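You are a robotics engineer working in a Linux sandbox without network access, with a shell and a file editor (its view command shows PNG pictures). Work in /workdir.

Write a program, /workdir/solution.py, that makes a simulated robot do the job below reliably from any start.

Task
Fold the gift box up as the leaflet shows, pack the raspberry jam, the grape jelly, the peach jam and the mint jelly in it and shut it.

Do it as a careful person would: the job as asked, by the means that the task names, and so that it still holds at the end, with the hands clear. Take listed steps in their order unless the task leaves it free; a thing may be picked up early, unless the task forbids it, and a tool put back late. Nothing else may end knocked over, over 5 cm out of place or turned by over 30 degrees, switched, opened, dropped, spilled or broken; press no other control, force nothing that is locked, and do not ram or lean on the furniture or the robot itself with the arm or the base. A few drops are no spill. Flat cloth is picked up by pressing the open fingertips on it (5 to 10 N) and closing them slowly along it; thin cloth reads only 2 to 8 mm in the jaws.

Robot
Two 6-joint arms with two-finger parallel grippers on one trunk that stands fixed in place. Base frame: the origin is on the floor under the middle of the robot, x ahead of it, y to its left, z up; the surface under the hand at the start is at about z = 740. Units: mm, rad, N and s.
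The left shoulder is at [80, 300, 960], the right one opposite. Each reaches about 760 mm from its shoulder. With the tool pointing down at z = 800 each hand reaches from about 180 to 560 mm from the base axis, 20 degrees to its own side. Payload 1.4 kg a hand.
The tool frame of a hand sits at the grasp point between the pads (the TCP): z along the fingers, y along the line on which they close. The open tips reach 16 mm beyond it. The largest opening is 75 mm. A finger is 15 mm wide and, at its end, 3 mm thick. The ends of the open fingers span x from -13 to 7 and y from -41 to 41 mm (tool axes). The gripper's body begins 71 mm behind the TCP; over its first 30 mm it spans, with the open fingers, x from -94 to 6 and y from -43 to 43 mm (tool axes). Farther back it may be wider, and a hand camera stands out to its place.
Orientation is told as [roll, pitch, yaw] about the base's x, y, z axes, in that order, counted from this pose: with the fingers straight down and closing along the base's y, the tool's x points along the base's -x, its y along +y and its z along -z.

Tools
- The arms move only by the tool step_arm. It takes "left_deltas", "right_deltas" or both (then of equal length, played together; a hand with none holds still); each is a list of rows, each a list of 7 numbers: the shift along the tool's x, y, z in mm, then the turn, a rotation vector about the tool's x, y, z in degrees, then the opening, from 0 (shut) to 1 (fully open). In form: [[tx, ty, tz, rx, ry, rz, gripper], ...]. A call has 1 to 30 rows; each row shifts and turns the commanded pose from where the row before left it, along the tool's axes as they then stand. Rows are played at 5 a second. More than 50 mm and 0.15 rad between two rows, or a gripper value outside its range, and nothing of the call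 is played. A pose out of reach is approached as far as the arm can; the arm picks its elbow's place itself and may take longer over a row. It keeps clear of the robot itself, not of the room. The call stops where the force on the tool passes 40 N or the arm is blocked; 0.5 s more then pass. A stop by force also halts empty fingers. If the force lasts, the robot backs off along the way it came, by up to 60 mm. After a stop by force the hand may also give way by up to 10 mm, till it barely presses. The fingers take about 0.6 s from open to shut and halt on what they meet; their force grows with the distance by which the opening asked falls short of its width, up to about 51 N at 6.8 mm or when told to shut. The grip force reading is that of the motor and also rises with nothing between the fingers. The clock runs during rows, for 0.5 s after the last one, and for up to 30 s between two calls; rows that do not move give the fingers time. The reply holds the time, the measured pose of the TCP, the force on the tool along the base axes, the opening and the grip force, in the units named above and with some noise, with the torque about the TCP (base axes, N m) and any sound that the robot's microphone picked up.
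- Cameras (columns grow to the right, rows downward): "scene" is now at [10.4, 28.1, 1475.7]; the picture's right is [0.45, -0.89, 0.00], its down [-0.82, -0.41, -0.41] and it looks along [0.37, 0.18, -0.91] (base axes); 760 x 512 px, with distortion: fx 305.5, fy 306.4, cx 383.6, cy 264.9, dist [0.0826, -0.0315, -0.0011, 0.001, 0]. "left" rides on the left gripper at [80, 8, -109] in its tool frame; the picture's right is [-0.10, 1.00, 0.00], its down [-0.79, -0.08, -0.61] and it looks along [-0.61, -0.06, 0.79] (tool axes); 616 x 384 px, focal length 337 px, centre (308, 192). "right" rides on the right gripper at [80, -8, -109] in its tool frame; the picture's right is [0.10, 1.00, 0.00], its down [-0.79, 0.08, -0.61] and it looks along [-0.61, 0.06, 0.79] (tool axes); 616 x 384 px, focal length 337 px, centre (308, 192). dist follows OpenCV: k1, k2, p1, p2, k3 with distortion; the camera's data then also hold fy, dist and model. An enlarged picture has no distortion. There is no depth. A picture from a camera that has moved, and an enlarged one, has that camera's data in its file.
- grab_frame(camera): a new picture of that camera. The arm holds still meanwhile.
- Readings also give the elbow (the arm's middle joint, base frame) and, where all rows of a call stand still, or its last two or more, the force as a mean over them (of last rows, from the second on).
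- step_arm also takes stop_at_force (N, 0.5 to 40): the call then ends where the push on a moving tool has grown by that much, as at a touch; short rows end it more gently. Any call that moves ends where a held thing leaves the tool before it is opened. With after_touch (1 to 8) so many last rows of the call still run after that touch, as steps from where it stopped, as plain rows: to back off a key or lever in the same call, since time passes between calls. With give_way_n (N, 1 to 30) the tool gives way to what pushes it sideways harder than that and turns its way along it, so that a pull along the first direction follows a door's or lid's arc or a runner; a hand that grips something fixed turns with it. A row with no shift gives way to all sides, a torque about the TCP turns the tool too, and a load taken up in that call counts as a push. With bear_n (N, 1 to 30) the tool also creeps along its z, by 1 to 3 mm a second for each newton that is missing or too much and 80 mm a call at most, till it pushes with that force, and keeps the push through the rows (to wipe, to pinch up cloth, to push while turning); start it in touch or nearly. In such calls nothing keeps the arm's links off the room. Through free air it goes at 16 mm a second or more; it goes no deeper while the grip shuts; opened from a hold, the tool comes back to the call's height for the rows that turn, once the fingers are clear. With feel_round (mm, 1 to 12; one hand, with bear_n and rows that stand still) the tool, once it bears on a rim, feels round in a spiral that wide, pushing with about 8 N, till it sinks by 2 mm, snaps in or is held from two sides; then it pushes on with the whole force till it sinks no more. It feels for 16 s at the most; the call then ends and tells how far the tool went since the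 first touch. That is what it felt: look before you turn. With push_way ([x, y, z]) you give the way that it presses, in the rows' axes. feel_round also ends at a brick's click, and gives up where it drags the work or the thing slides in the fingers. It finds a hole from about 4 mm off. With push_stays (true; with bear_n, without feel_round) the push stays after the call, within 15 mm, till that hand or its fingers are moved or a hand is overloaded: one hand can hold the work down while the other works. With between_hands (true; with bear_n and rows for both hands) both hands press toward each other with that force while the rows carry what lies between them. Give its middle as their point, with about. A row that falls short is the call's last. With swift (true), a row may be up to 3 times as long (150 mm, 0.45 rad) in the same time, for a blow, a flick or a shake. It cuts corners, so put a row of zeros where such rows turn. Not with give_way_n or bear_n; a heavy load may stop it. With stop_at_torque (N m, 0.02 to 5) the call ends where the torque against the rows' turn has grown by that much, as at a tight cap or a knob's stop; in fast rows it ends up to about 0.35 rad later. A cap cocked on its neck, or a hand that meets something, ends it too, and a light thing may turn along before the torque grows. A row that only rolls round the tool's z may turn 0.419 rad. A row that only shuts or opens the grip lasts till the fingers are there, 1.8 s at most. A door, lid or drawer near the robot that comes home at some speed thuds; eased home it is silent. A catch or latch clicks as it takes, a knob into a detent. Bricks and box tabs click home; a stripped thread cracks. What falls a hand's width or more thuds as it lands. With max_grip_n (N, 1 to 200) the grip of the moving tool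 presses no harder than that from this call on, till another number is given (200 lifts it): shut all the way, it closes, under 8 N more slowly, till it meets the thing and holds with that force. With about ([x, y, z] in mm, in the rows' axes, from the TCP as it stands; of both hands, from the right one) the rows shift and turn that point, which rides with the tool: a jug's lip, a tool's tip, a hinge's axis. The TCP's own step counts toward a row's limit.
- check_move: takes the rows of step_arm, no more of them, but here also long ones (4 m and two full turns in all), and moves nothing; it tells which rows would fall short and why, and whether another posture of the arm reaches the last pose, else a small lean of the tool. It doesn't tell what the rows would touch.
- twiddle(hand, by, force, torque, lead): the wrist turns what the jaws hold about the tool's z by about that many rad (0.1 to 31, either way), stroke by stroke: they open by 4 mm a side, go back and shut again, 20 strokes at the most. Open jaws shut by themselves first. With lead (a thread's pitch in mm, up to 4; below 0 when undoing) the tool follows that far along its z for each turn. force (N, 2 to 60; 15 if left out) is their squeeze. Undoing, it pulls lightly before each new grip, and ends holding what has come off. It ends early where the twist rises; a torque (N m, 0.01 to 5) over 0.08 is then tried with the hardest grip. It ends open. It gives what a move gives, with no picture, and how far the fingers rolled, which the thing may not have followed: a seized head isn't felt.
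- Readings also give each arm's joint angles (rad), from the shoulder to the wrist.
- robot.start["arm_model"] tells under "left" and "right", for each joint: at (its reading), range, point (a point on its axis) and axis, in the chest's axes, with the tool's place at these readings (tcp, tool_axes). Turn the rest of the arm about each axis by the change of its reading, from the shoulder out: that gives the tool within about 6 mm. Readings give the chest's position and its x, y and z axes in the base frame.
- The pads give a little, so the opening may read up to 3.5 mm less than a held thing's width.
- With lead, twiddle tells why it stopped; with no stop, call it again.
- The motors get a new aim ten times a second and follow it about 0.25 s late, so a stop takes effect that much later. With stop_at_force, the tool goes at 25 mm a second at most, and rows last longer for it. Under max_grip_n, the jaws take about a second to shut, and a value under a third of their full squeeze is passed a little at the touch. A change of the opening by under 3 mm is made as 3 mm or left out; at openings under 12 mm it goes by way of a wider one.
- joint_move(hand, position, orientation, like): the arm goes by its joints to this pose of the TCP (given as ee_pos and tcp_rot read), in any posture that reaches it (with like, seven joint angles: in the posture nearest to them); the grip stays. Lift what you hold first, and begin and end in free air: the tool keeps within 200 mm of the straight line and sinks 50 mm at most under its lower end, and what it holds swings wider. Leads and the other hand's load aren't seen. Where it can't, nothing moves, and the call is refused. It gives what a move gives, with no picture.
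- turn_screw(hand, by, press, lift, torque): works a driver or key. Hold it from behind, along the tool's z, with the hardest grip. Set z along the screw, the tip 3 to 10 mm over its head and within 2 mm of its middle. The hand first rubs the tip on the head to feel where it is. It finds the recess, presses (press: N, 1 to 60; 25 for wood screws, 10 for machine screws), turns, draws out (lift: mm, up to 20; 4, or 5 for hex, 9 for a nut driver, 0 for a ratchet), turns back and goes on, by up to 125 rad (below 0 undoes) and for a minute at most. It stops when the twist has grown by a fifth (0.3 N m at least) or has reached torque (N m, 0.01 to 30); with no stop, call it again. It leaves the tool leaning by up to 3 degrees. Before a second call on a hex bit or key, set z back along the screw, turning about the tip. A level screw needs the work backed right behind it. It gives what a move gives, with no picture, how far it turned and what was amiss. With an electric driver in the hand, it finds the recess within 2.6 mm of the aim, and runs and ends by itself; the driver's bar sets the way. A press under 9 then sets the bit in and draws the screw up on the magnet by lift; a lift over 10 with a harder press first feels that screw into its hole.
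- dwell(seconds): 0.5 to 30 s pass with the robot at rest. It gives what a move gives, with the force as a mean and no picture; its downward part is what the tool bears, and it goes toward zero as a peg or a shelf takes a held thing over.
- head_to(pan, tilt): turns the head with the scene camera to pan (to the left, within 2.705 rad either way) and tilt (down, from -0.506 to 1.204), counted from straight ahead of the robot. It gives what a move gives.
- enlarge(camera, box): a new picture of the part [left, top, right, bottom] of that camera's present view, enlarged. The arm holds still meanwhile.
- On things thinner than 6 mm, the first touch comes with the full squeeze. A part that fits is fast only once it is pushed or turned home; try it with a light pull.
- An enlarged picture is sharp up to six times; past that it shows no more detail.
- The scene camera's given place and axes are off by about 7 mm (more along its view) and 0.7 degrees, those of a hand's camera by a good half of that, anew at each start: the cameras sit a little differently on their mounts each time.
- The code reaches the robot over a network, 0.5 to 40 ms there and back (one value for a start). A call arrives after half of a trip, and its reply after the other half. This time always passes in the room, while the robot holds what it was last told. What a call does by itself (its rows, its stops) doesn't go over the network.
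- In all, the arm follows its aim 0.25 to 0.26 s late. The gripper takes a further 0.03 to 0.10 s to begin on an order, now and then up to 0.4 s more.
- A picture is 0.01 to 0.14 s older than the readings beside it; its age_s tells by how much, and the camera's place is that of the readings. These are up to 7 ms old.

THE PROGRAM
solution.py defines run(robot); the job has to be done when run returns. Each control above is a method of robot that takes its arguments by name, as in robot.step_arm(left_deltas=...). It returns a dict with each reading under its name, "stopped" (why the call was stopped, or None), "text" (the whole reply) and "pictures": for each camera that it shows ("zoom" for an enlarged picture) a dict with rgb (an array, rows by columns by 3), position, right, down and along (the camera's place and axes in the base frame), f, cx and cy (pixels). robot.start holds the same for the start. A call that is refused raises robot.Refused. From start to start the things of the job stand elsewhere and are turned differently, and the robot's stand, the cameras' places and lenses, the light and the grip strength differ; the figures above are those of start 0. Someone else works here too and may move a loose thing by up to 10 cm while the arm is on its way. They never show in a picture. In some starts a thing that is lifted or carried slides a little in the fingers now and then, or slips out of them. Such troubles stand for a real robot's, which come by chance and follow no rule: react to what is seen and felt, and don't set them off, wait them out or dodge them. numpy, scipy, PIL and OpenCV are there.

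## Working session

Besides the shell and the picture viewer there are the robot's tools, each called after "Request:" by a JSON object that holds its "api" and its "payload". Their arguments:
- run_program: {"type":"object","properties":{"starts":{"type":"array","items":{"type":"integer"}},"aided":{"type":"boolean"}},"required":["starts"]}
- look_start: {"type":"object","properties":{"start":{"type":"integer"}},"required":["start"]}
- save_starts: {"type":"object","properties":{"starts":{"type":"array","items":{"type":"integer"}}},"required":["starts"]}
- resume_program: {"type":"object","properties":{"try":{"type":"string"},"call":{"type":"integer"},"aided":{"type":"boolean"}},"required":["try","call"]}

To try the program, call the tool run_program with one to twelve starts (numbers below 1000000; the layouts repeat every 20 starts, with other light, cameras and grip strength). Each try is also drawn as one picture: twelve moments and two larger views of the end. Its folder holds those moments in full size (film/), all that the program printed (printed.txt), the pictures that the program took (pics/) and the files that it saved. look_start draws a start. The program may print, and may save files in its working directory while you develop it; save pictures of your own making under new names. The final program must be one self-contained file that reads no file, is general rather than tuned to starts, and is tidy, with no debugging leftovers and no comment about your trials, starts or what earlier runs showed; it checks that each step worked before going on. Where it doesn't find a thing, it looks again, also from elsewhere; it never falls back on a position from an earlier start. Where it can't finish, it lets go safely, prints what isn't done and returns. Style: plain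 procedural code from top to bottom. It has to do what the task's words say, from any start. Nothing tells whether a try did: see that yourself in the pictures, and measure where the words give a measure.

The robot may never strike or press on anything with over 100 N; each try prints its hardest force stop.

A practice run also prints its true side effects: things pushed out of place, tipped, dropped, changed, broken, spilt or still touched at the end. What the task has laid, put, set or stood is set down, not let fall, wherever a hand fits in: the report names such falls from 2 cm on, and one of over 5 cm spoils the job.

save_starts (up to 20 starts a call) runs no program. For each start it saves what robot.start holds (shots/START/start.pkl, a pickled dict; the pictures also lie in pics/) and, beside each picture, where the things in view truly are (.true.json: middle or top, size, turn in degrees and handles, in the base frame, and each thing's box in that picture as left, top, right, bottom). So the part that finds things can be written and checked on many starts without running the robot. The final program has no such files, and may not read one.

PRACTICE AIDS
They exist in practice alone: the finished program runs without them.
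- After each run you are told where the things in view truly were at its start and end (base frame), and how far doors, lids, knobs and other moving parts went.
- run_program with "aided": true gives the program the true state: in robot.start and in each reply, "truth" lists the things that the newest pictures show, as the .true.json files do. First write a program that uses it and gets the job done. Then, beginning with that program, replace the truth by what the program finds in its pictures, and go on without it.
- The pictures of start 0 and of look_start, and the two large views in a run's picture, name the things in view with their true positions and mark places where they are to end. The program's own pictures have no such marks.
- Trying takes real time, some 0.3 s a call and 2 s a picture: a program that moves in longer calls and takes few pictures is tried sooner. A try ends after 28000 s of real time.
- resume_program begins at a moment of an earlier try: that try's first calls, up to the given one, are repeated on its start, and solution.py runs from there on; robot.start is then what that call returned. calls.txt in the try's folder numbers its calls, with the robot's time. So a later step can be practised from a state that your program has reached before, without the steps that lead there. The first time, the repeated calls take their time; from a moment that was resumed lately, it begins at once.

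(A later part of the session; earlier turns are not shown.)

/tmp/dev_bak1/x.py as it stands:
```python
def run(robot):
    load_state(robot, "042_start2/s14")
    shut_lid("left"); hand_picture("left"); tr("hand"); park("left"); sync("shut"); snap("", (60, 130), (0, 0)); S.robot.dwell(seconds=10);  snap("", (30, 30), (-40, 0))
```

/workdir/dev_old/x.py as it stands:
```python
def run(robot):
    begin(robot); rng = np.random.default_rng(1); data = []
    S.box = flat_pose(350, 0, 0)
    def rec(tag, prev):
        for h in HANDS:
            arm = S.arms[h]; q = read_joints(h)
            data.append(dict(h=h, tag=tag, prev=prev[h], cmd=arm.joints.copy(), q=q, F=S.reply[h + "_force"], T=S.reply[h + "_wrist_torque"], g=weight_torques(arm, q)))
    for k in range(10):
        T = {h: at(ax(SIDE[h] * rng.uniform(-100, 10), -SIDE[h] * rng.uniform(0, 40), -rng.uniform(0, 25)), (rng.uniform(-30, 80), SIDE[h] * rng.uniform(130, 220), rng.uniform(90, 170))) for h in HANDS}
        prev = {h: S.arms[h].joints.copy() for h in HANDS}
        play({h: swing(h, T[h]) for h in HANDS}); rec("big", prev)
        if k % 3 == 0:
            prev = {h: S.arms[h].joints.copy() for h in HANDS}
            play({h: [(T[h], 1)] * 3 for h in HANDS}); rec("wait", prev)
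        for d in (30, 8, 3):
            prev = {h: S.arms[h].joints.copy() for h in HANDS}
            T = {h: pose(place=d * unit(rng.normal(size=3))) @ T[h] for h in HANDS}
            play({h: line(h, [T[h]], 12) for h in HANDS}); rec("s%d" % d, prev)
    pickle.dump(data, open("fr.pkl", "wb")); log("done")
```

```bash
cd /workdir; ls; wc -l dev/*.py; cat b.sh; cat dev/x.py
```

```text
b.sh
dev
dev_old
f.sh
k.sh
l.sh
pics
runs
shots
solution.py
start0
   355 dev/a_core.py
   297 dev/b_vision.py
    90 dev/b_wthings.py
    65 dev/c_0box.py
   145 dev/c_0look.py
   109 dev/c_1way.py
   156 dev/c_2jars.py
   315 dev/c_3fold.py
   119 dev/c_5lid.py
   136 dev/c_7main.py
    63 dev/calfit.py
    35 dev/calmodel.py
    73 dev/d_dev.py
    48 dev/dry.py
     4 dev/ed.py
    18 dev/geo.py
    61 dev/lib0.py
    22 dev/lidview.py
    19 dev/looktest.py
    10 dev/mont.py
    73 dev/off.py
    15 dev/rect.py
    25 dev/rect2.py
    10 dev/showims.py
     9 dev/x.py
    34 dev/x_cal.py
    34 dev/x_front.py
    28 dev/x_hand.py
  2368 total
cd /workdir; cat dev/a_core.py $(ls dev/b_*.py) $(ls dev/c_*.py 2>/dev/null) dev/d_dev.py dev/${1:-x}.py > solution.py; python3 -c "import ast;ast.parse(open('solution.py').read())"; date
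def run(robot):
    load_state(robot, "047_start14/cal")
    fly({hand: astride(hand, -2, FULL_GAP, z=60).frame for hand in HANDS}, FULL_GAP)
    def rep(tag):
        for h in HANDS: st(h, tag, pad_end(SIDE[h], 75, 6)); log(np.array(S.reply[h + "_joint angles"]).round(2).tolist(), S.reply[h + "_elbow"], S.arms[h].joints.round(2).tolist())
    rep("hover"); scene_picture(); log(S.reply["text"][-300:])
    both(lambda hand: [astride(hand, -2, FULL_GAP, z=12)]); log(S.reply["text"][:400]); rep("down"); scene_picture()
    go("right", raised(S.arms["right"].aim, 100)); park("right")
    take_stock("left"); go("left", astride("left", -2, FULL_GAP, z=12)); rep("alone")
```

```bash
cd /workdir; cat dev/a_core.py
```

```text
"""Fold a roll-end gift box, pack four jars in it and shut it.

Frames: "room" is the base frame as the cameras see it; "box" has its origin on the table under the
middle of the box's floor, x toward the lid, y to the left and z up. Lengths are mm, angles degrees
unless they are joint angles or rotation vectors.
"""
import re
from contextlib import suppress
from types import SimpleNamespace

import cv2
import numpy as np
from scipy.ndimage import map_coordinates
from scipy.optimize import least_squares, linear_sum_assignment
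from scipy.spatial import cKDTree
from scipy.spatial.transform import Rotation

HANDS = ("left", "right")
SIDE = {"left": 1, "right": -1}
JOINTS = [0, 1, 3, 4, 5, 6]
TABLE = 740.0
DOWN = np.diag([-1.0, 1.0, -1.0])
FULL_GAP = 75.0
TIP_Z = 16.0
TIP = (0.0, 0.0, TIP_Z)

S = SimpleNamespace()


class Trouble(Exception):
    """A step could not be done."""


# ---------------------------------------------------------------- geometry

def turn(vector):
    vector = np.asarray(vector, float)
    angle = np.linalg.norm(vector)
    if angle < 1e-12:
        return np.eye(3)
    x, y, z = vector / angle
    cross = np.array([[0, -z, y], [z, 0, -x], [-y, x, 0]])
    return np.eye(3) + np.sin(angle) * cross + (1 - np.cos(angle)) * (cross @ cross)


def rotvec(matrix):
    return Rotation.from_matrix(matrix).as_rotvec()


def rot_x(degrees):
    return turn([np.radians(degrees), 0, 0])


def rot_y(degrees):
    return turn([0, np.radians(degrees), 0])


def rot_z(degrees):
    return turn([0, 0, np.radians(degrees)])


def pose(axes=np.eye(3), place=(0, 0, 0)):
    matrix = np.eye(4)
    matrix[:3, :3] = axes
    matrix[:3, 3] = place
    return matrix


def inverse(frame):
    return pose(frame[:3, :3].T, -frame[:3, :3].T @ frame[:3, 3])


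def carry(frame, points):
    return np.asarray(points, float) @ frame[:3, :3].T + frame[:3, 3]


def unit(vector):
    vector = np.asarray(vector, float)
    return vector / np.linalg.norm(vector, axis=-1, keepdims=True)


def nearest_rotation(matrix):
    u, _, v = np.linalg.svd(matrix)
    return u @ v


def flat_pose(x, y, yaw):
    return pose(rot_z(yaw), [x, y, TABLE])


def yaw_of(frame):
    return np.degrees(np.arctan2(frame[1, 0], frame[0, 0]))


def between(first, second, share):
    axes = first[:3, :3] @ turn(share * rotvec(first[:3, :3].T @ second[:3, :3]))
    return pose(axes, first[:3, 3] + share * (second[:3, 3] - first[:3, 3]))


def apart(first, second):
    """Distance (mm) and turn (degrees) between two poses."""
    return (np.linalg.norm(second[:3, 3] - first[:3, 3]),
            np.degrees(np.linalg.norm(rotvec(first[:3, :3].T @ second[:3, :3]))))


# ---------------------------------------------------------------- arm model

# What an arm's calibration holds: joint offsets, sag per N m, shift and lean of its foot, and the
# turn and shift of its camera on the mount. First the usual value, then the usual spread.
OFFSET, SAG, FOOT, LEAN, EYE_TURN, EYE_SHIFT = (slice(0, 6), slice(6, 12), slice(12, 15), slice(15, 18),
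                                                slice(18, 21), slice(21, 24))
USUAL = np.r_[np.zeros(6), 0, 0.04, 0.12, 0.45, 0.45, 0.3, np.zeros(12)]
SPREAD = np.r_[[3.0] * 6, 0.01, 0.05, 0.1, 0.15, 0.15, 0.15, [12.0] * 3, 0.4, 0.6, 0.4, [0.4] * 3, [4.0] * 3]
STIFFNESS = np.array([250.0, 300.0, 300.0, 14.0, 14.0, 10.0])


def load_arm(start, hand):
    model = start["arm_model"][hand]
    chest = np.round(start["chest position"])
    return SimpleNamespace(
        zero=np.array(model["at"])[JOINTS], limits=np.array(model["range"])[JOINTS],
        points=np.array(model["point"])[JOINTS] + chest, axes=unit(np.array(model["axis"])[JOINTS]),
        tool=pose(nearest_rotation(np.array(model["tool_axes"]).T), np.array(model["tcp"]) + chest),
        fit=USUAL.copy(), eye=None, views=[], tips=[], lens=None, aim=None, sent=None, joints=None, bias=None, gap=FULL_GAP,
        load=None)


def chain(arm, joints):
    """The tool's pose and each joint's point and axis by the maker's model."""
    axes, place, points, directions = np.eye(3), np.zeros(3), [], []
    for point, axis, angle in zip(arm.points, arm.axes, joints - arm.zero):
        points.append(axes @ point + place)
        directions.append(axes @ axis)
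        step = turn(axis * angle)
        place = place + axes @ (point - step @ point)
        axes = axes @ step
    return pose(axes, place) @ arm.tool, np.array(points), np.array(directions)


def weight_torques(arm, joints):
    tool, points, axes = chain(arm, joints)
    middles = np.array([points[0], (points[1] + points[2]) / 2, (points[2] + points[3]) / 2, points[4], points[5],
                        carry(tool, [-35, 0, -90])])
    weights = np.array([0, 1.3, 1.0, 0.45, 0.4, 0.7]) * 9.81e-3
    arms = (weights[None, :, None] * (middles[None] - points[:, None]) * np.triu(np.ones((6, 6)))[..., None]).sum(1)
    return axes[:, 1] * arms[:, 0] - axes[:, 0] * arms[:, 1]


def foot_pose(arm, fit):
    return pose(turn(np.radians(fit[LEAN])), arm.points[0] + fit[FOOT]) @ pose(place=-arm.points[0])


def joint_error(fit, torques):
    return np.radians(fit[OFFSET] + fit[SAG] * torques)


def true_pose(arm, joints, fit=None, torques=None):
    """Where the tool really is at these joint readings."""
    fit = arm.fit if fit is None else fit
    torques = weight_torques(arm, joints) if torques is None else torques
    return foot_pose(arm, fit) @ chain(arm, joints + joint_error(fit, torques))[0]


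def solve(arm, target, joints, limits):
    """Joint angles that put the maker's model at the target, and what is left of the way there."""
    scale = np.array([1, 1, 1, 150, 150, 150.0])
    joints = joints.copy()
    for _ in range(40):
        tool, points, axes = chain(arm, joints)
        miss = np.r_[target[:3, 3] - tool[:3, 3], rotvec(target[:3, :3] @ tool[:3, :3].T)] * scale
        if np.linalg.norm(miss) < 0.03:
            break
        jacobian = np.vstack([np.cross(axes, tool[:3, 3] - points).T, axes.T]) * scale[:, None]
        step = np.linalg.solve(jacobian.T @ jacobian + 4 * np.eye(6), jacobian.T @ miss)
        joints = np.clip(joints + step * min(1, 0.4 / np.abs(step).max()), limits[:, 0], limits[:, 1])
    return joints, np.linalg.norm(miss)


def joints_for(arm, target, near=None):
    """Joint readings at which the tool really is at the target, and by how much it misses."""
    near = arm.joints if near is None else near
    error = joint_error(arm.fit, weight_torques(arm, near))
    limits = arm.limits + error[:, None] + [0.02, -0.02]
    limits[2, 0] = 0.35
    joints, miss = solve(arm, inverse(foot_pose(arm, arm.fit)) @ target, near + error, limits)
    return joints - joint_error(arm.fit, weight_torques(arm, joints - error)), miss


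def read_pose(hand):
    axes = Rotation.from_euler("xyz", S.reply[hand + "_tcp_rot"]).as_matrix() @ DOWN
    return pose(axes, S.reply[hand + "_ee_pos"])


def read_joints(hand):
    arm = S.arms[hand]
    return solve(arm, read_pose(hand), np.array(S.reply[hand + "_joint angles"])[JOINTS], arm.limits + [-1, 1])[0]


def load_torques(arm, joints, force, torque=(0, 0, 0), point=(0, 0, 0)):
    """Joint torques (N m) from a force at a point of the tool and a torque, both along the room's axes."""
    tool, points, axes = chain(arm, joints)
    return np.cross(axes, carry(tool, point) - points) @ force / 1000 + axes @ torque


def tool_now(hand, loaded=False):
    arm, joints = S.arms[hand], read_joints(hand)
    torques = weight_torques(arm, joints)
    if loaded:
        torques = torques + load_torques(arm, joints, S.reply[hand + "_force"], S.reply[hand + "_wrist_torque"])
    return true_pose(arm, joints, torques=torques)


def strain(hand, target, force, point=TIP):
    """How far to overshoot each joint so that the tool, held at the target by what it touches, pushes with that force."""
    arm = S.arms[hand]
    torques = load_torques(arm, joints_for(arm, target)[0], S.box[:3, :3] @ force, point=point)
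    return torques * (1 / STIFFNESS + np.radians(arm.fit[SAG]))


def trail(hand):
    """How far each joint stays behind what it was told."""
    arm = S.arms[hand]
    return arm.joints + arm.bias - read_joints(hand)


def gap_now(hand):
    return S.reply[hand + "_finger_gap"]


def felt(hand):
    """The force on the tool along the box's axes."""
    return S.box[:3, :3].T @ S.reply[hand + "_force"]


def where(hand, point=TIP):
    """Where a point of the tool is, in the box's frame."""
    return carry(inverse(S.box) @ tool_now(hand, True), point)


def take_stock(hand):
    """Start the commands afresh from where the hand stands."""
    arm = S.arms[hand]
    arm.joints, arm.bias, arm.sent, arm.aim = read_joints(hand), np.zeros(6), read_pose(hand), tool_now(hand)


# ---------------------------------------------------------------- motion

def note(reply):
    """Keep the newest readings, and all that was said and heard."""
    S.reply = {**S.reply, **reply}
    S.heard += reply["text"]
    return reply


def wait(seconds):
    note(S.robot.dwell(seconds=seconds))


def row_toward(hand, frame, gap, bias):
    """The next row of a hand's command."""
    arm = S.arms[hand]
    arm.aim, arm.gap, arm.bias = frame, gap, bias
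    arm.joints, miss = joints_for(arm, frame)
    asked = np.clip(arm.joints + bias, arm.limits[:, 0] + 0.01, arm.limits[:, 1] - 0.01)
    if miss > 3: log("MISS", hand, miss, arm.joints)  # dev
    if miss > 40:
        raise Trouble("the " + hand + " arm can't reach there")
    step = inverse(arm.sent) @ chain(arm, asked)[0]
    shift, spin = step[:3, 3], rotvec(step[:3, :3])
    share = min(1, 49.5 / (np.linalg.norm(shift) + 1e-9), 0.149 / (np.linalg.norm(spin) + 1e-9))
    arm.sent = arm.sent @ pose(turn(share * spin), share * shift)
    return [round(float(value), 4) for value in (*(share * shift), *np.degrees(share * spin), np.clip(gap / FULL_GAP, 0, 1))]


def play(paths, **options):
    """Play paths {hand: [(pose, gap, bias), ...]}, one entry a row.

    Card that slips from between the fingers stops a call; then the rest is played. Any other stop is trouble.
    """
    length, first, slips = max(len(path) for path in paths.values()), 0, 0
    while first < length:
        before = {hand: dict(vars(S.arms[hand])) for hand in paths}
        try:
            rows = {hand + "_deltas": [row_toward(hand, *path[min(index, len(path) - 1)])
                                       for index in range(first, min(first + 30, length))] for hand, path in paths.items()}
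            stopped = note(S.robot.step_arm(**rows, **options))["stopped"]
        except (Trouble, S.robot.Refused) as reason:
            for hand in paths:
                vars(S.arms[hand]).update(before[hand])
            raise Trouble(str(reason))
        if not stopped:
            first += 30
            continue
        log("STOP", stopped[:110])
        for hand in paths:
            take_stock(hand)
        slips += 1
        row = re.search(r"row (\d+)", stopped)
        if "left the tool" not in stopped or not row or slips > 3 or any(S.arms[hand].load for hand in paths):
            raise Trouble(stopped)
        first += int(row.group(1)) - 1


def to(frame=None, gap=None, push=None, point=TIP, bias=None, pace=None):
    """A station of a path: a pose, a finger gap, and a push (box axes, at a point of the tool) or a joint bias."""
    return SimpleNamespace(frame=frame, gap=gap, push=push, point=point, bias=bias, pace=pace)


def line(hand, stations, pace=25.0, spin=7.0):
    """Rows along straight lines through stations or bare poses."""
    arm = S.arms[hand]
    here, gap, bias, rows = arm.aim, arm.gap, arm.bias, []
    for station in stations:
        station = to(station) if isinstance(station, np.ndarray) else station
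        there = here if station.frame is None else station.frame
        new_gap = gap if station.gap is None else station.gap
        new_bias = np.zeros(6) if station.bias is None else station.bias
        if station.push is not None:
            new_bias = new_bias + strain(hand, there, station.push, station.point)
        distance, angle = apart(here, there)
        count = int(np.ceil(max(distance / (station.pace or pace), angle / spin, abs(new_gap - gap) / 25,
                                np.abs(new_bias - bias).max() / 0.05, 1)))
        for share in np.arange(1, count + 1) / count:
            rows.append((between(here, there, share), gap + share * (new_gap - gap), bias + share * (new_bias - bias)))
        here, gap, bias = there, new_gap, new_bias
    return rows


def other(hand):
    return HANDS[hand == "left"]


def raised(frame, height):
    return pose(place=[0, 0, height]) @ frame


def backed(frame, distance):
    return frame @ pose(place=[0, 0, -distance])


def both(stations, pace=25.0, spin=7.0, **options):
    """Move both hands at once through stations(hand)."""
    play({hand: line(hand, stations(hand), pace, spin) for hand in HANDS}, **options)


def go(hand, *stations, pace=25.0, **options):
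    play({hand: line(hand, stations, pace)}, **options)


def begin(robot):
    S.robot, S.reply, S.heard = robot, robot.start, ""
    S.box, S.angles, S.jars, S.packed, S.leaflet = None, {}, {}, [], np.zeros((0, 3))
    S.arms = {hand: load_arm(robot.start, hand) for hand in HANDS}
    for hand in HANDS:
        take_stock(hand)
```

```bash
cd /workdir; cat dev/c_0box.py dev/c_0look.py dev/c_1way.py
```

```text
# ---------------------------------------------------------------- the box

def mirrored(half):
    return half + [(x, -y) for x, y in half[::-1]]


def spread_over(outline, step=12):
    """Points on the flat blank along an outline and inside it."""
    corners = np.array(outline, np.float32)
    xs, ys = (np.arange(low + step / 2, high, step) for low, high in zip(corners.min(0), corners.max(0)))
    inside = [(x, y) for x in xs for y in ys if cv2.pointPolygonTest(corners, (float(x), float(y)), False) > 0]
    points = np.vstack([along_outline(corners, step)[0], corners, *inside])
    return np.c_[points, np.full(len(points), CARD / 2)]


def make_panels():
    """Each panel's parent, a point and the axis of its crease, and its outline on the flat blank."""
    notch = [(-95.8, 0.1), (-96.6, 4), (-98.8, 7.4), (-102.2, 9.7), (-106.2, 10.5)]
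    corner = [(185.8, 108), (224, 108), (234, 105.5), (241, 99), (244.5, 90), (245, 84)]
    panels = {
        "floor": (None, (41.5, 0), (0, 1), mirrored([(-41.5, 123.3), (41.5, 123.3)])),
        "front": ("floor", (-41.5, 0), (0, 1), mirrored(notch + [(-106.2, 120), (-41.5, 120)])),
        "back": ("floor", (41.5, 0), (0, -1), mirrored([(41.5, 120), (106.2, 120)])),
        "lid": ("back", (106.2, 0), (0, -1), mirrored([(106.2, 112), (185.8, 112)])),
        "tuck": ("lid", (185.8, 0), (0, -1), mirrored(corner))}
    ear = [(45, 120), (45, 154), (48.8, 157.5), (88.8, 157.5), (104, 132.5), (104.5, 120)]
    wing = [(109, 112), (109, 121.3), (112.5, 131), (120, 143.5), (131, 156), (142.5, 168.5), (160.5, 168.5), (180, 113.3),
            (180, 112)]
    inner = [(39.5, 195.1), (36.3, 258.3), (9, 258.3), (8, 261.3)]
    for hand, side in SIDE.items():
        for name, parent, crease, outline in (
                ("front ear", "front", 120, [(-x, y) for x, y in ear]),
                ("back ear", "back", 120, ear),
                ("wing", "lid", 112, wing),
                ("outer", "floor", 123.3, [(-43.3, 123.3), (-43.3, 188.3), (43.3, 188.3), (43.3, 123.3)]),
                ("top", hand + " outer", 188.3, [(-39.5, 188.3), (-39.5, 195.1), (39.5, 195.1), (39.5, 188.3)]),
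                ("inner", hand + " top", 195.1, inner + [(-x, y) for x, y in inner[::-1]])):
            panels[hand + " " + name] = (parent, (0, side * crease), (side, 0), [(x, side * y) for x, y in outline])
    return {name: SimpleNamespace(parent=parent, point=np.r_[point, CARD / 2], axis=np.r_[axis, 0.0],
                                  outline=np.array(outline, float), grid=spread_over(outline))
            for name, (parent, point, axis, outline) in panels.items()}


PANELS = make_panels()


def panel_frames(angles):
    """For each panel, the pose that takes its points from the flat blank to the box folded by these angles."""
    frames = {None: np.eye(4)}
    for name, panel in PANELS.items():
        axes = turn(panel.axis * np.radians(angles.get(name, 0)))
        frames[name] = frames[panel.parent] @ pose(axes, panel.point - axes @ panel.point)
    return frames


def tool_axes(yaw=0, lean_y=0, lean_x=0):
    """Fingers down, turned by yaw, then leant so that the tips point toward the box's +y and +x by these angles."""
    return rot_x(lean_y) @ rot_y(-lean_x) @ rot_z(yaw) @ DOWN


def at(axes, place, point=TIP):
    """The pose with these axes that puts a point of the tool at a place, all in the box's frame."""
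    return S.box @ pose(axes, np.asarray(place, float) - axes @ np.asarray(point, float))


# ---------------------------------------------------------------- the box in pictures

MAP_MIDDLE = 270


def make_blank_map():
    """The flat blank with a pixel to the mm: which panel lies there, or -1."""
    chart = np.full((2 * MAP_MIDDLE, 2 * MAP_MIDDLE), -1, np.int32)
    for index, panel in enumerate(PANELS.values()):
        cv2.fillPoly(chart, [np.int32((panel.outline[:, ::-1] + MAP_MIDDLE) * 16)], index, shift=4)
    return chart


BLANK_MAP = make_blank_map()


def panel_at(points):
    cells = np.clip(points[..., :2] + MAP_MIDDLE + 0.5, 0, 2 * MAP_MIDDLE - 1).astype(int)
    return BLANK_MAP[cells[..., 0], cells[..., 1]]


def make_cut_edges():
    """Points along the blank's cut edges, the outward direction at each, and the panel it belongs to."""
    rows = []
    for index, panel in enumerate(PANELS.values()):
        points, normals = along_outline(panel.outline, 3.0)
        normals = normals * -np.sign(cv2.contourArea(np.float32(panel.outline), True))
        rows += [[*point, CARD / 2, *normal, 0, index] for point, normal in zip(points, normals) if panel_at(point + normal) < 0]
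    rows = np.array(rows)
    return rows[:, :3], rows[:, 3:6], rows[:, 6].astype(int)


CUTS, CUT_NORMALS, CUT_PANELS = make_cut_edges()
FACES = [(index, np.c_[panel.outline, np.full(len(panel.outline), z)])
         for index, panel in enumerate(PANELS.values()) for z in (0, CARD)]
FACE_CORNERS = np.vstack([corners for _, corners in FACES])
FACE_PANELS = np.concatenate([[index] * len(corners) for index, corners in FACES])
FACE_ENDS = np.cumsum([len(corners) for _, corners in FACES])[:-1]


def box_clues(picture):
    """How much each pixel looks like card, and like one of its cut edges, where the flutes show as dashes."""
    rgb = cv2.GaussianBlur(picture["rgb"].astype(np.float32), (0, 0), 0.6)
    red = redness(picture)
    white = (rgb[..., 2] > 0.8 * rgb[..., 0]) & (red > -0.06)
    dy, dx = np.gradient(np.log(rgb[..., 0] + 15))
    xx, xy, yy = (cv2.GaussianBlur(product, (0, 0), 1.3) for product in (dx * dx, dx * dy, dy * dy))
    dashes = np.minimum(np.sqrt(np.maximum((xx + yy) / 2 - np.hypot((xx - yy) / 2, xy), 0)) / 0.1, 1)
    dashes[cv2.morphologyEx(cv2.erode(np.uint8(white), np.ones((3, 3))), cv2.MORPH_DILATE, np.ones((13, 13))) > 0] = 0.15
    return np.where(white, -1, np.clip((red + 0.03) / 0.12, -1, 1)).astype(np.float32), dashes


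def box_match(picture, clues, place, angles):
    """How well the box, placed (x, y, yaw) and folded like that, explains a picture: by its outline and its cut edges."""
    card, dashes = clues
    frames = flat_pose(*place) @ np.array(list(panel_frames(angles).values())[1:])
    axes, origins, camera = frames[:, :3, :3], frames[:, :3, 3], picture["at"]
    corners = np.einsum("nij,nj->ni", axes[FACE_PANELS], FACE_CORNERS) + origins[FACE_PANELS]
    shape = np.zeros(card.shape, np.uint8)
    for face in np.split(np.int32((project(picture, camera, corners) - 0.5) * 16), FACE_ENDS):
        cv2.fillPoly(shape, [face], 1, shift=4)
    points = np.einsum("nij,nj->ni", axes[CUT_PANELS], CUTS) + origins[CUT_PANELS]
    rays = unit(camera[:3, 3] - points)
    facing = (np.einsum("nij,nj->ni", axes[CUT_PANELS], CUT_NORMALS) * rays).sum(1)
    points, rays, facing = (values[facing > 0.3] for values in (points, rays, facing))
    starts, ways = (points - origins[:, None]) @ axes, rays @ axes
    lengths = (CARD / 2 - starts[..., 2]) / (ways[..., 2] + 1e-9)
    hidden = ((panel_at(starts + lengths[..., None] * ways) == np.arange(len(PANELS))[:, None]) & (lengths > 2)).any(0)
    edges = (facing * (sample(dashes, project(picture, camera, points)) - 0.2))[~hidden].sum()
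    pixel = np.linalg.norm(camera[:3, 3] - origins[0]) / picture["f"]
    return cv2.mean(card, shape)[0] * cv2.countNonZero(shape) * pixel ** 2 + 40 * edges


def climb(merit, values, ways, steps):
    """Raise the merit by going one way at a time, in ever smaller steps."""
    best = merit(values)
    for step in steps:
        for _ in range(6):
            before = best
            for way in ways:
                for change in (step * way, -step * way):
                    while (score := merit(values + change)) > best:
                        values, best = values + change, score
            if best == before:
                break
    return values


def fit_box(picture, names):
    """The box's place and angles in a picture. The named creases may stand anyhow, the others about as last known."""
    clues = box_clues(picture)
    fixed = {"back": 90} if "lid" in names or S.angles.get("lid", 0) > 5 else {}
    free = [name for name in PANELS if name not in ("floor", *fixed) and (name in names or S.angles.get(name, 0) > 5)]
    known = np.array([*S.box[:2, 3], yaw_of(S.box)] + [S.angles.get(name, 0) for name in free])
    doubt = np.array([0, 0, 0] + [0.3 if name in names else 2.0 for name in free])
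    unit_ways = dict(zip(["x", "y", "yaw"] + free, np.eye(len(known))))
    slide = [unit_ways["x"], unit_ways["y"], 0.3 * unit_ways["yaw"]]
    x, front, back = (unit_ways.get(name, np.zeros(len(known))) for name in ("x", "front", "back"))
    together = [x - 0.9 * front, x + 0.33 * back, x - 0.9 * front + 0.33 * back, back - 0.7 * front - 0.5 * x]
    ways = slide + together + [1.5 * unit_ways[name] for name in free]

    def angles_of(values):
        angles = dict(zip(free, values[3:]), **fixed)
        for hand in HANDS:
            if angles.get(hand + " outer", 0) > 78:
                angles.update({hand + " top": 83, hand + " inner": 97})
        return {**angles, "floor": angles["back"] if 0 < angles.get("back", 0) < 45 else 0}

    def merit(values):
        return (box_match(picture, clues, values[:3], angles_of(values)) - doubt @ np.abs(values - known)
                - 100 * np.clip(-values[3:], 0, None).sum())

    results = []
    for seed in (None, 50, 12)[:3 if names else 1]:
        values = np.where([seed is not None and name in names for name in unit_ways], seed or 0, known)
        for steps in ((24, 8, 3), (2,)):
            values = climb(merit, values, slide, steps)
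            for name in (name for name in (*names, "front", "back", "lid", "tuck") if name in free):
                way = unit_ways[name]
                values = max([values] + [values + (angle - values @ way) * way for angle in np.arange(0, 126, 2.5)], key=merit)
            values = climb(merit, values, ways, (2, 1))
        results.append(values)
    values = climb(merit, max(results, key=merit), ways, (0.4,))
    return flat_pose(*values[:3]), angles_of(values)


def box_points(angles=None):
    """Points all over the box, in the room's frame."""
    frames = panel_frames(S.angles if angles is None else angles)
    return np.vstack([carry(S.box @ frames[name], panel.grid) for name, panel in PANELS.items()])


def look(*names):
    """Park the hands and see where the box is and how it is folded."""
    park(*HANDS)
    for _ in range(3):
        points = np.vstack([box_points(), box_points({**S.angles, **dict.fromkeys(names, 0)})])
        picture = scene_picture(np.vstack([points + [35, 35, 0], points - [35, 35, 0]]))
        guess = (S.box, dict(S.angles))  # dev
        before, (S.box, S.angles) = S.box, fit_box(picture, names)
        log_look(picture, guess, names)  # dev
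        if apart(before, S.box)[0] < 25:
            return


# ---------------------------------------------------------------- ways through free air

# The hand as balls (x, y, z, radius in the tool's frame); a finger's y counts from its pad.
HAND_BALLS = np.array([[-20, 20, -72, 30], [-20, -20, -72, 30], [-68, 20, -72, 30], [-68, -20, -72, 30],
                       [-44, 0, -115, 34], [-44, 0, -160, 40], [80, 0, -120, 28], [30, 0, -126, 14]], float)
FINGER_BALLS = np.array([[0, 1, 10, 8], [-6, 3, -6, 13], [-14, 5, -24, 20], [-22, 9, -46, 26], [-62, 10, -52, 24]], float)
MARGIN = 22.0
DETOURS = [None, (0, 0), (50, 0), (0, 90), (110, 0), (50, 90), (180, 0), (110, 90), (0, 180), (110, 180)]


def arm_balls(hand, frame, gap, joints):
    """Middles and radii of balls that cover the hand, the wrist and the forearm."""
    tool, points, axes = chain(S.arms[hand], joints)
    finger = FINGER_BALLS + [0, gap / 2, 0, 0]
    balls = np.vstack([HAND_BALLS, finger, finger * [1, -1, 1, 1]])
    limb = [points[4] - 40 * axes[4], points[4], *np.linspace(points[3], points[2], 6)]
    return (np.vstack([carry(frame, balls[:, :3]), carry(frame @ inverse(tool), limb)]),
            np.r_[balls[:, 3], 38, 40, [44] * 6])


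def obstacles():
    """Points on the leaflet, on the box and on the jars that stand outside it."""
    points = [[0, 0, 0], S.leaflet]
    if S.box is not None:
        points.append(box_points())
    points += [circle(JAR_WIDTH / 2, 12) + [x, y, TABLE + z] for x, y in S.jars.values() for z in (20, JAR_HEIGHT)]
    return np.vstack(points)


def ease(hand, joints):
    """How far (rad) the arm is from its limits, and its elbow from folding onto the trunk."""
    limits = S.arms[hand].limits
    return min(np.min(joints - limits[:, 0]), np.min(limits[:, 1] - joints), 2.5 - joints[2])


def reach(hand, frame):
    """The joints for a pose, and their ease, which is negative where the arm can't get there."""
    joints, miss = joints_for(S.arms[hand], frame, S.arms[hand].zero * [0, 1, 1, 1, 1, 0])
    return joints, ease(hand, joints) - miss / 10


def detour(hand, target, way):
    """Poses to the target, a row apart: straight, or by way of points that lie higher and farther out."""
    arm = S.arms[hand]
    start, end = arm.aim[:3, 3], target[:3, 3]
    final = reach(hand, target)[0]
    shares = np.linspace(0, 1, 13)[:, None]
    axes = [true_pose(arm, joints)[:3, :3] for joints in arm.joints + shares * (final - arm.joints)]
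    axes[0], axes[-1] = arm.aim[:3, :3], target[:3, :3]
    places = start + shares * (end - start)
    if way is not None:
        places = places + [0, SIDE[hand] * way[1], 0]
        places[:, 2] = max(start[2], end[2]) + way[0]
    fine = [arm.aim] + [pose(*pair) for pair in zip(axes, places)] + [target]
    lengths = np.cumsum([0] + [max(np.divide(apart(a, b), (42, 7.5))) + 1e-9 for a, b in zip(fine, fine[1:])])
    marks = np.interp(np.linspace(0, lengths[-1], int(lengths[-1]) + 2)[1:-1], lengths, np.arange(len(fine)))
    return [between(fine[int(mark)], fine[int(mark) + 1], mark % 1) for mark in marks] + [target]


def swing(hand, target, gap, things):
    """Rows along the shortest of a few ways that keeps clear of the things, or else along the clearest."""
    arm, best = S.arms[hand], (np.inf, None)
    for way in DETOURS:
        frames, joints, cost = detour(hand, target, way), arm.joints, 0.0
        for frame in frames[:-1]:
            joints, miss = joints_for(arm, frame, joints)
            middles, radii = arm_balls(hand, frame, max(gap, arm.gap), joints)
            if arm.load:
                middles, radii = np.vstack([middles, carry(frame, TIP)]), np.r_[radii, 36]
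            room = np.minimum(things.query(middles)[0], middles[:, 2] - TABLE) - radii
            cost += max(MARGIN - room.min(), 0) ** 2 + 20 * max(miss - 1, 0) + 2000 * max(-ease(hand, joints), 0)
        best = min(best, (cost + 8 * len(frames), frames), key=lambda pair: pair[0])
        if cost < 30:
            break
    if best[0] - 8 * len(best[1]) > 400: log("tight way", hand, best[0], len(best[1]))  # dev
    return [(frame, gap, np.zeros(6)) for frame in best[1]]


def fly(targets, gap=None):
    """Take hands through free air to their targets {hand: pose}."""
    paths = {}
    for hand, target in targets.items():
        points = [obstacles()]
        if other(hand) not in targets:
            middles, radii = arm_balls(other(hand), tool_now(other(hand)), FULL_GAP, read_joints(other(hand)))
            points += [middles + radii[:, None] * way for way in np.vstack([np.eye(3), -np.eye(3)])]
        paths[hand] = swing(hand, target, S.arms[hand].gap if gap is None else gap, cKDTree(np.vstack(points)))
    play(paths)
    for hand in targets:
        if apart(S.arms[hand].sent, read_pose(hand))[0] > 4:
            take_stock(hand)
            go(hand, targets[hand])


def let_go():
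    """Drop all pushes, open the hands a little, draw them back along their fingers and park them."""
    for hand in HANDS:
        take_stock(hand)
        here = tool_now(hand, True)
        if here[2, 3] < TABLE + 205:
            for station in (here, to(gap=min(gap_now(hand) + 20, FULL_GAP)), to(backed(here, 70), pace=12)):
                with suppress(Trouble):
                    go(hand, station, max_grip_n=200)
        S.arms[hand].load = None
    for hand in HANDS:
        with suppress(Trouble):
            park(hand)
```

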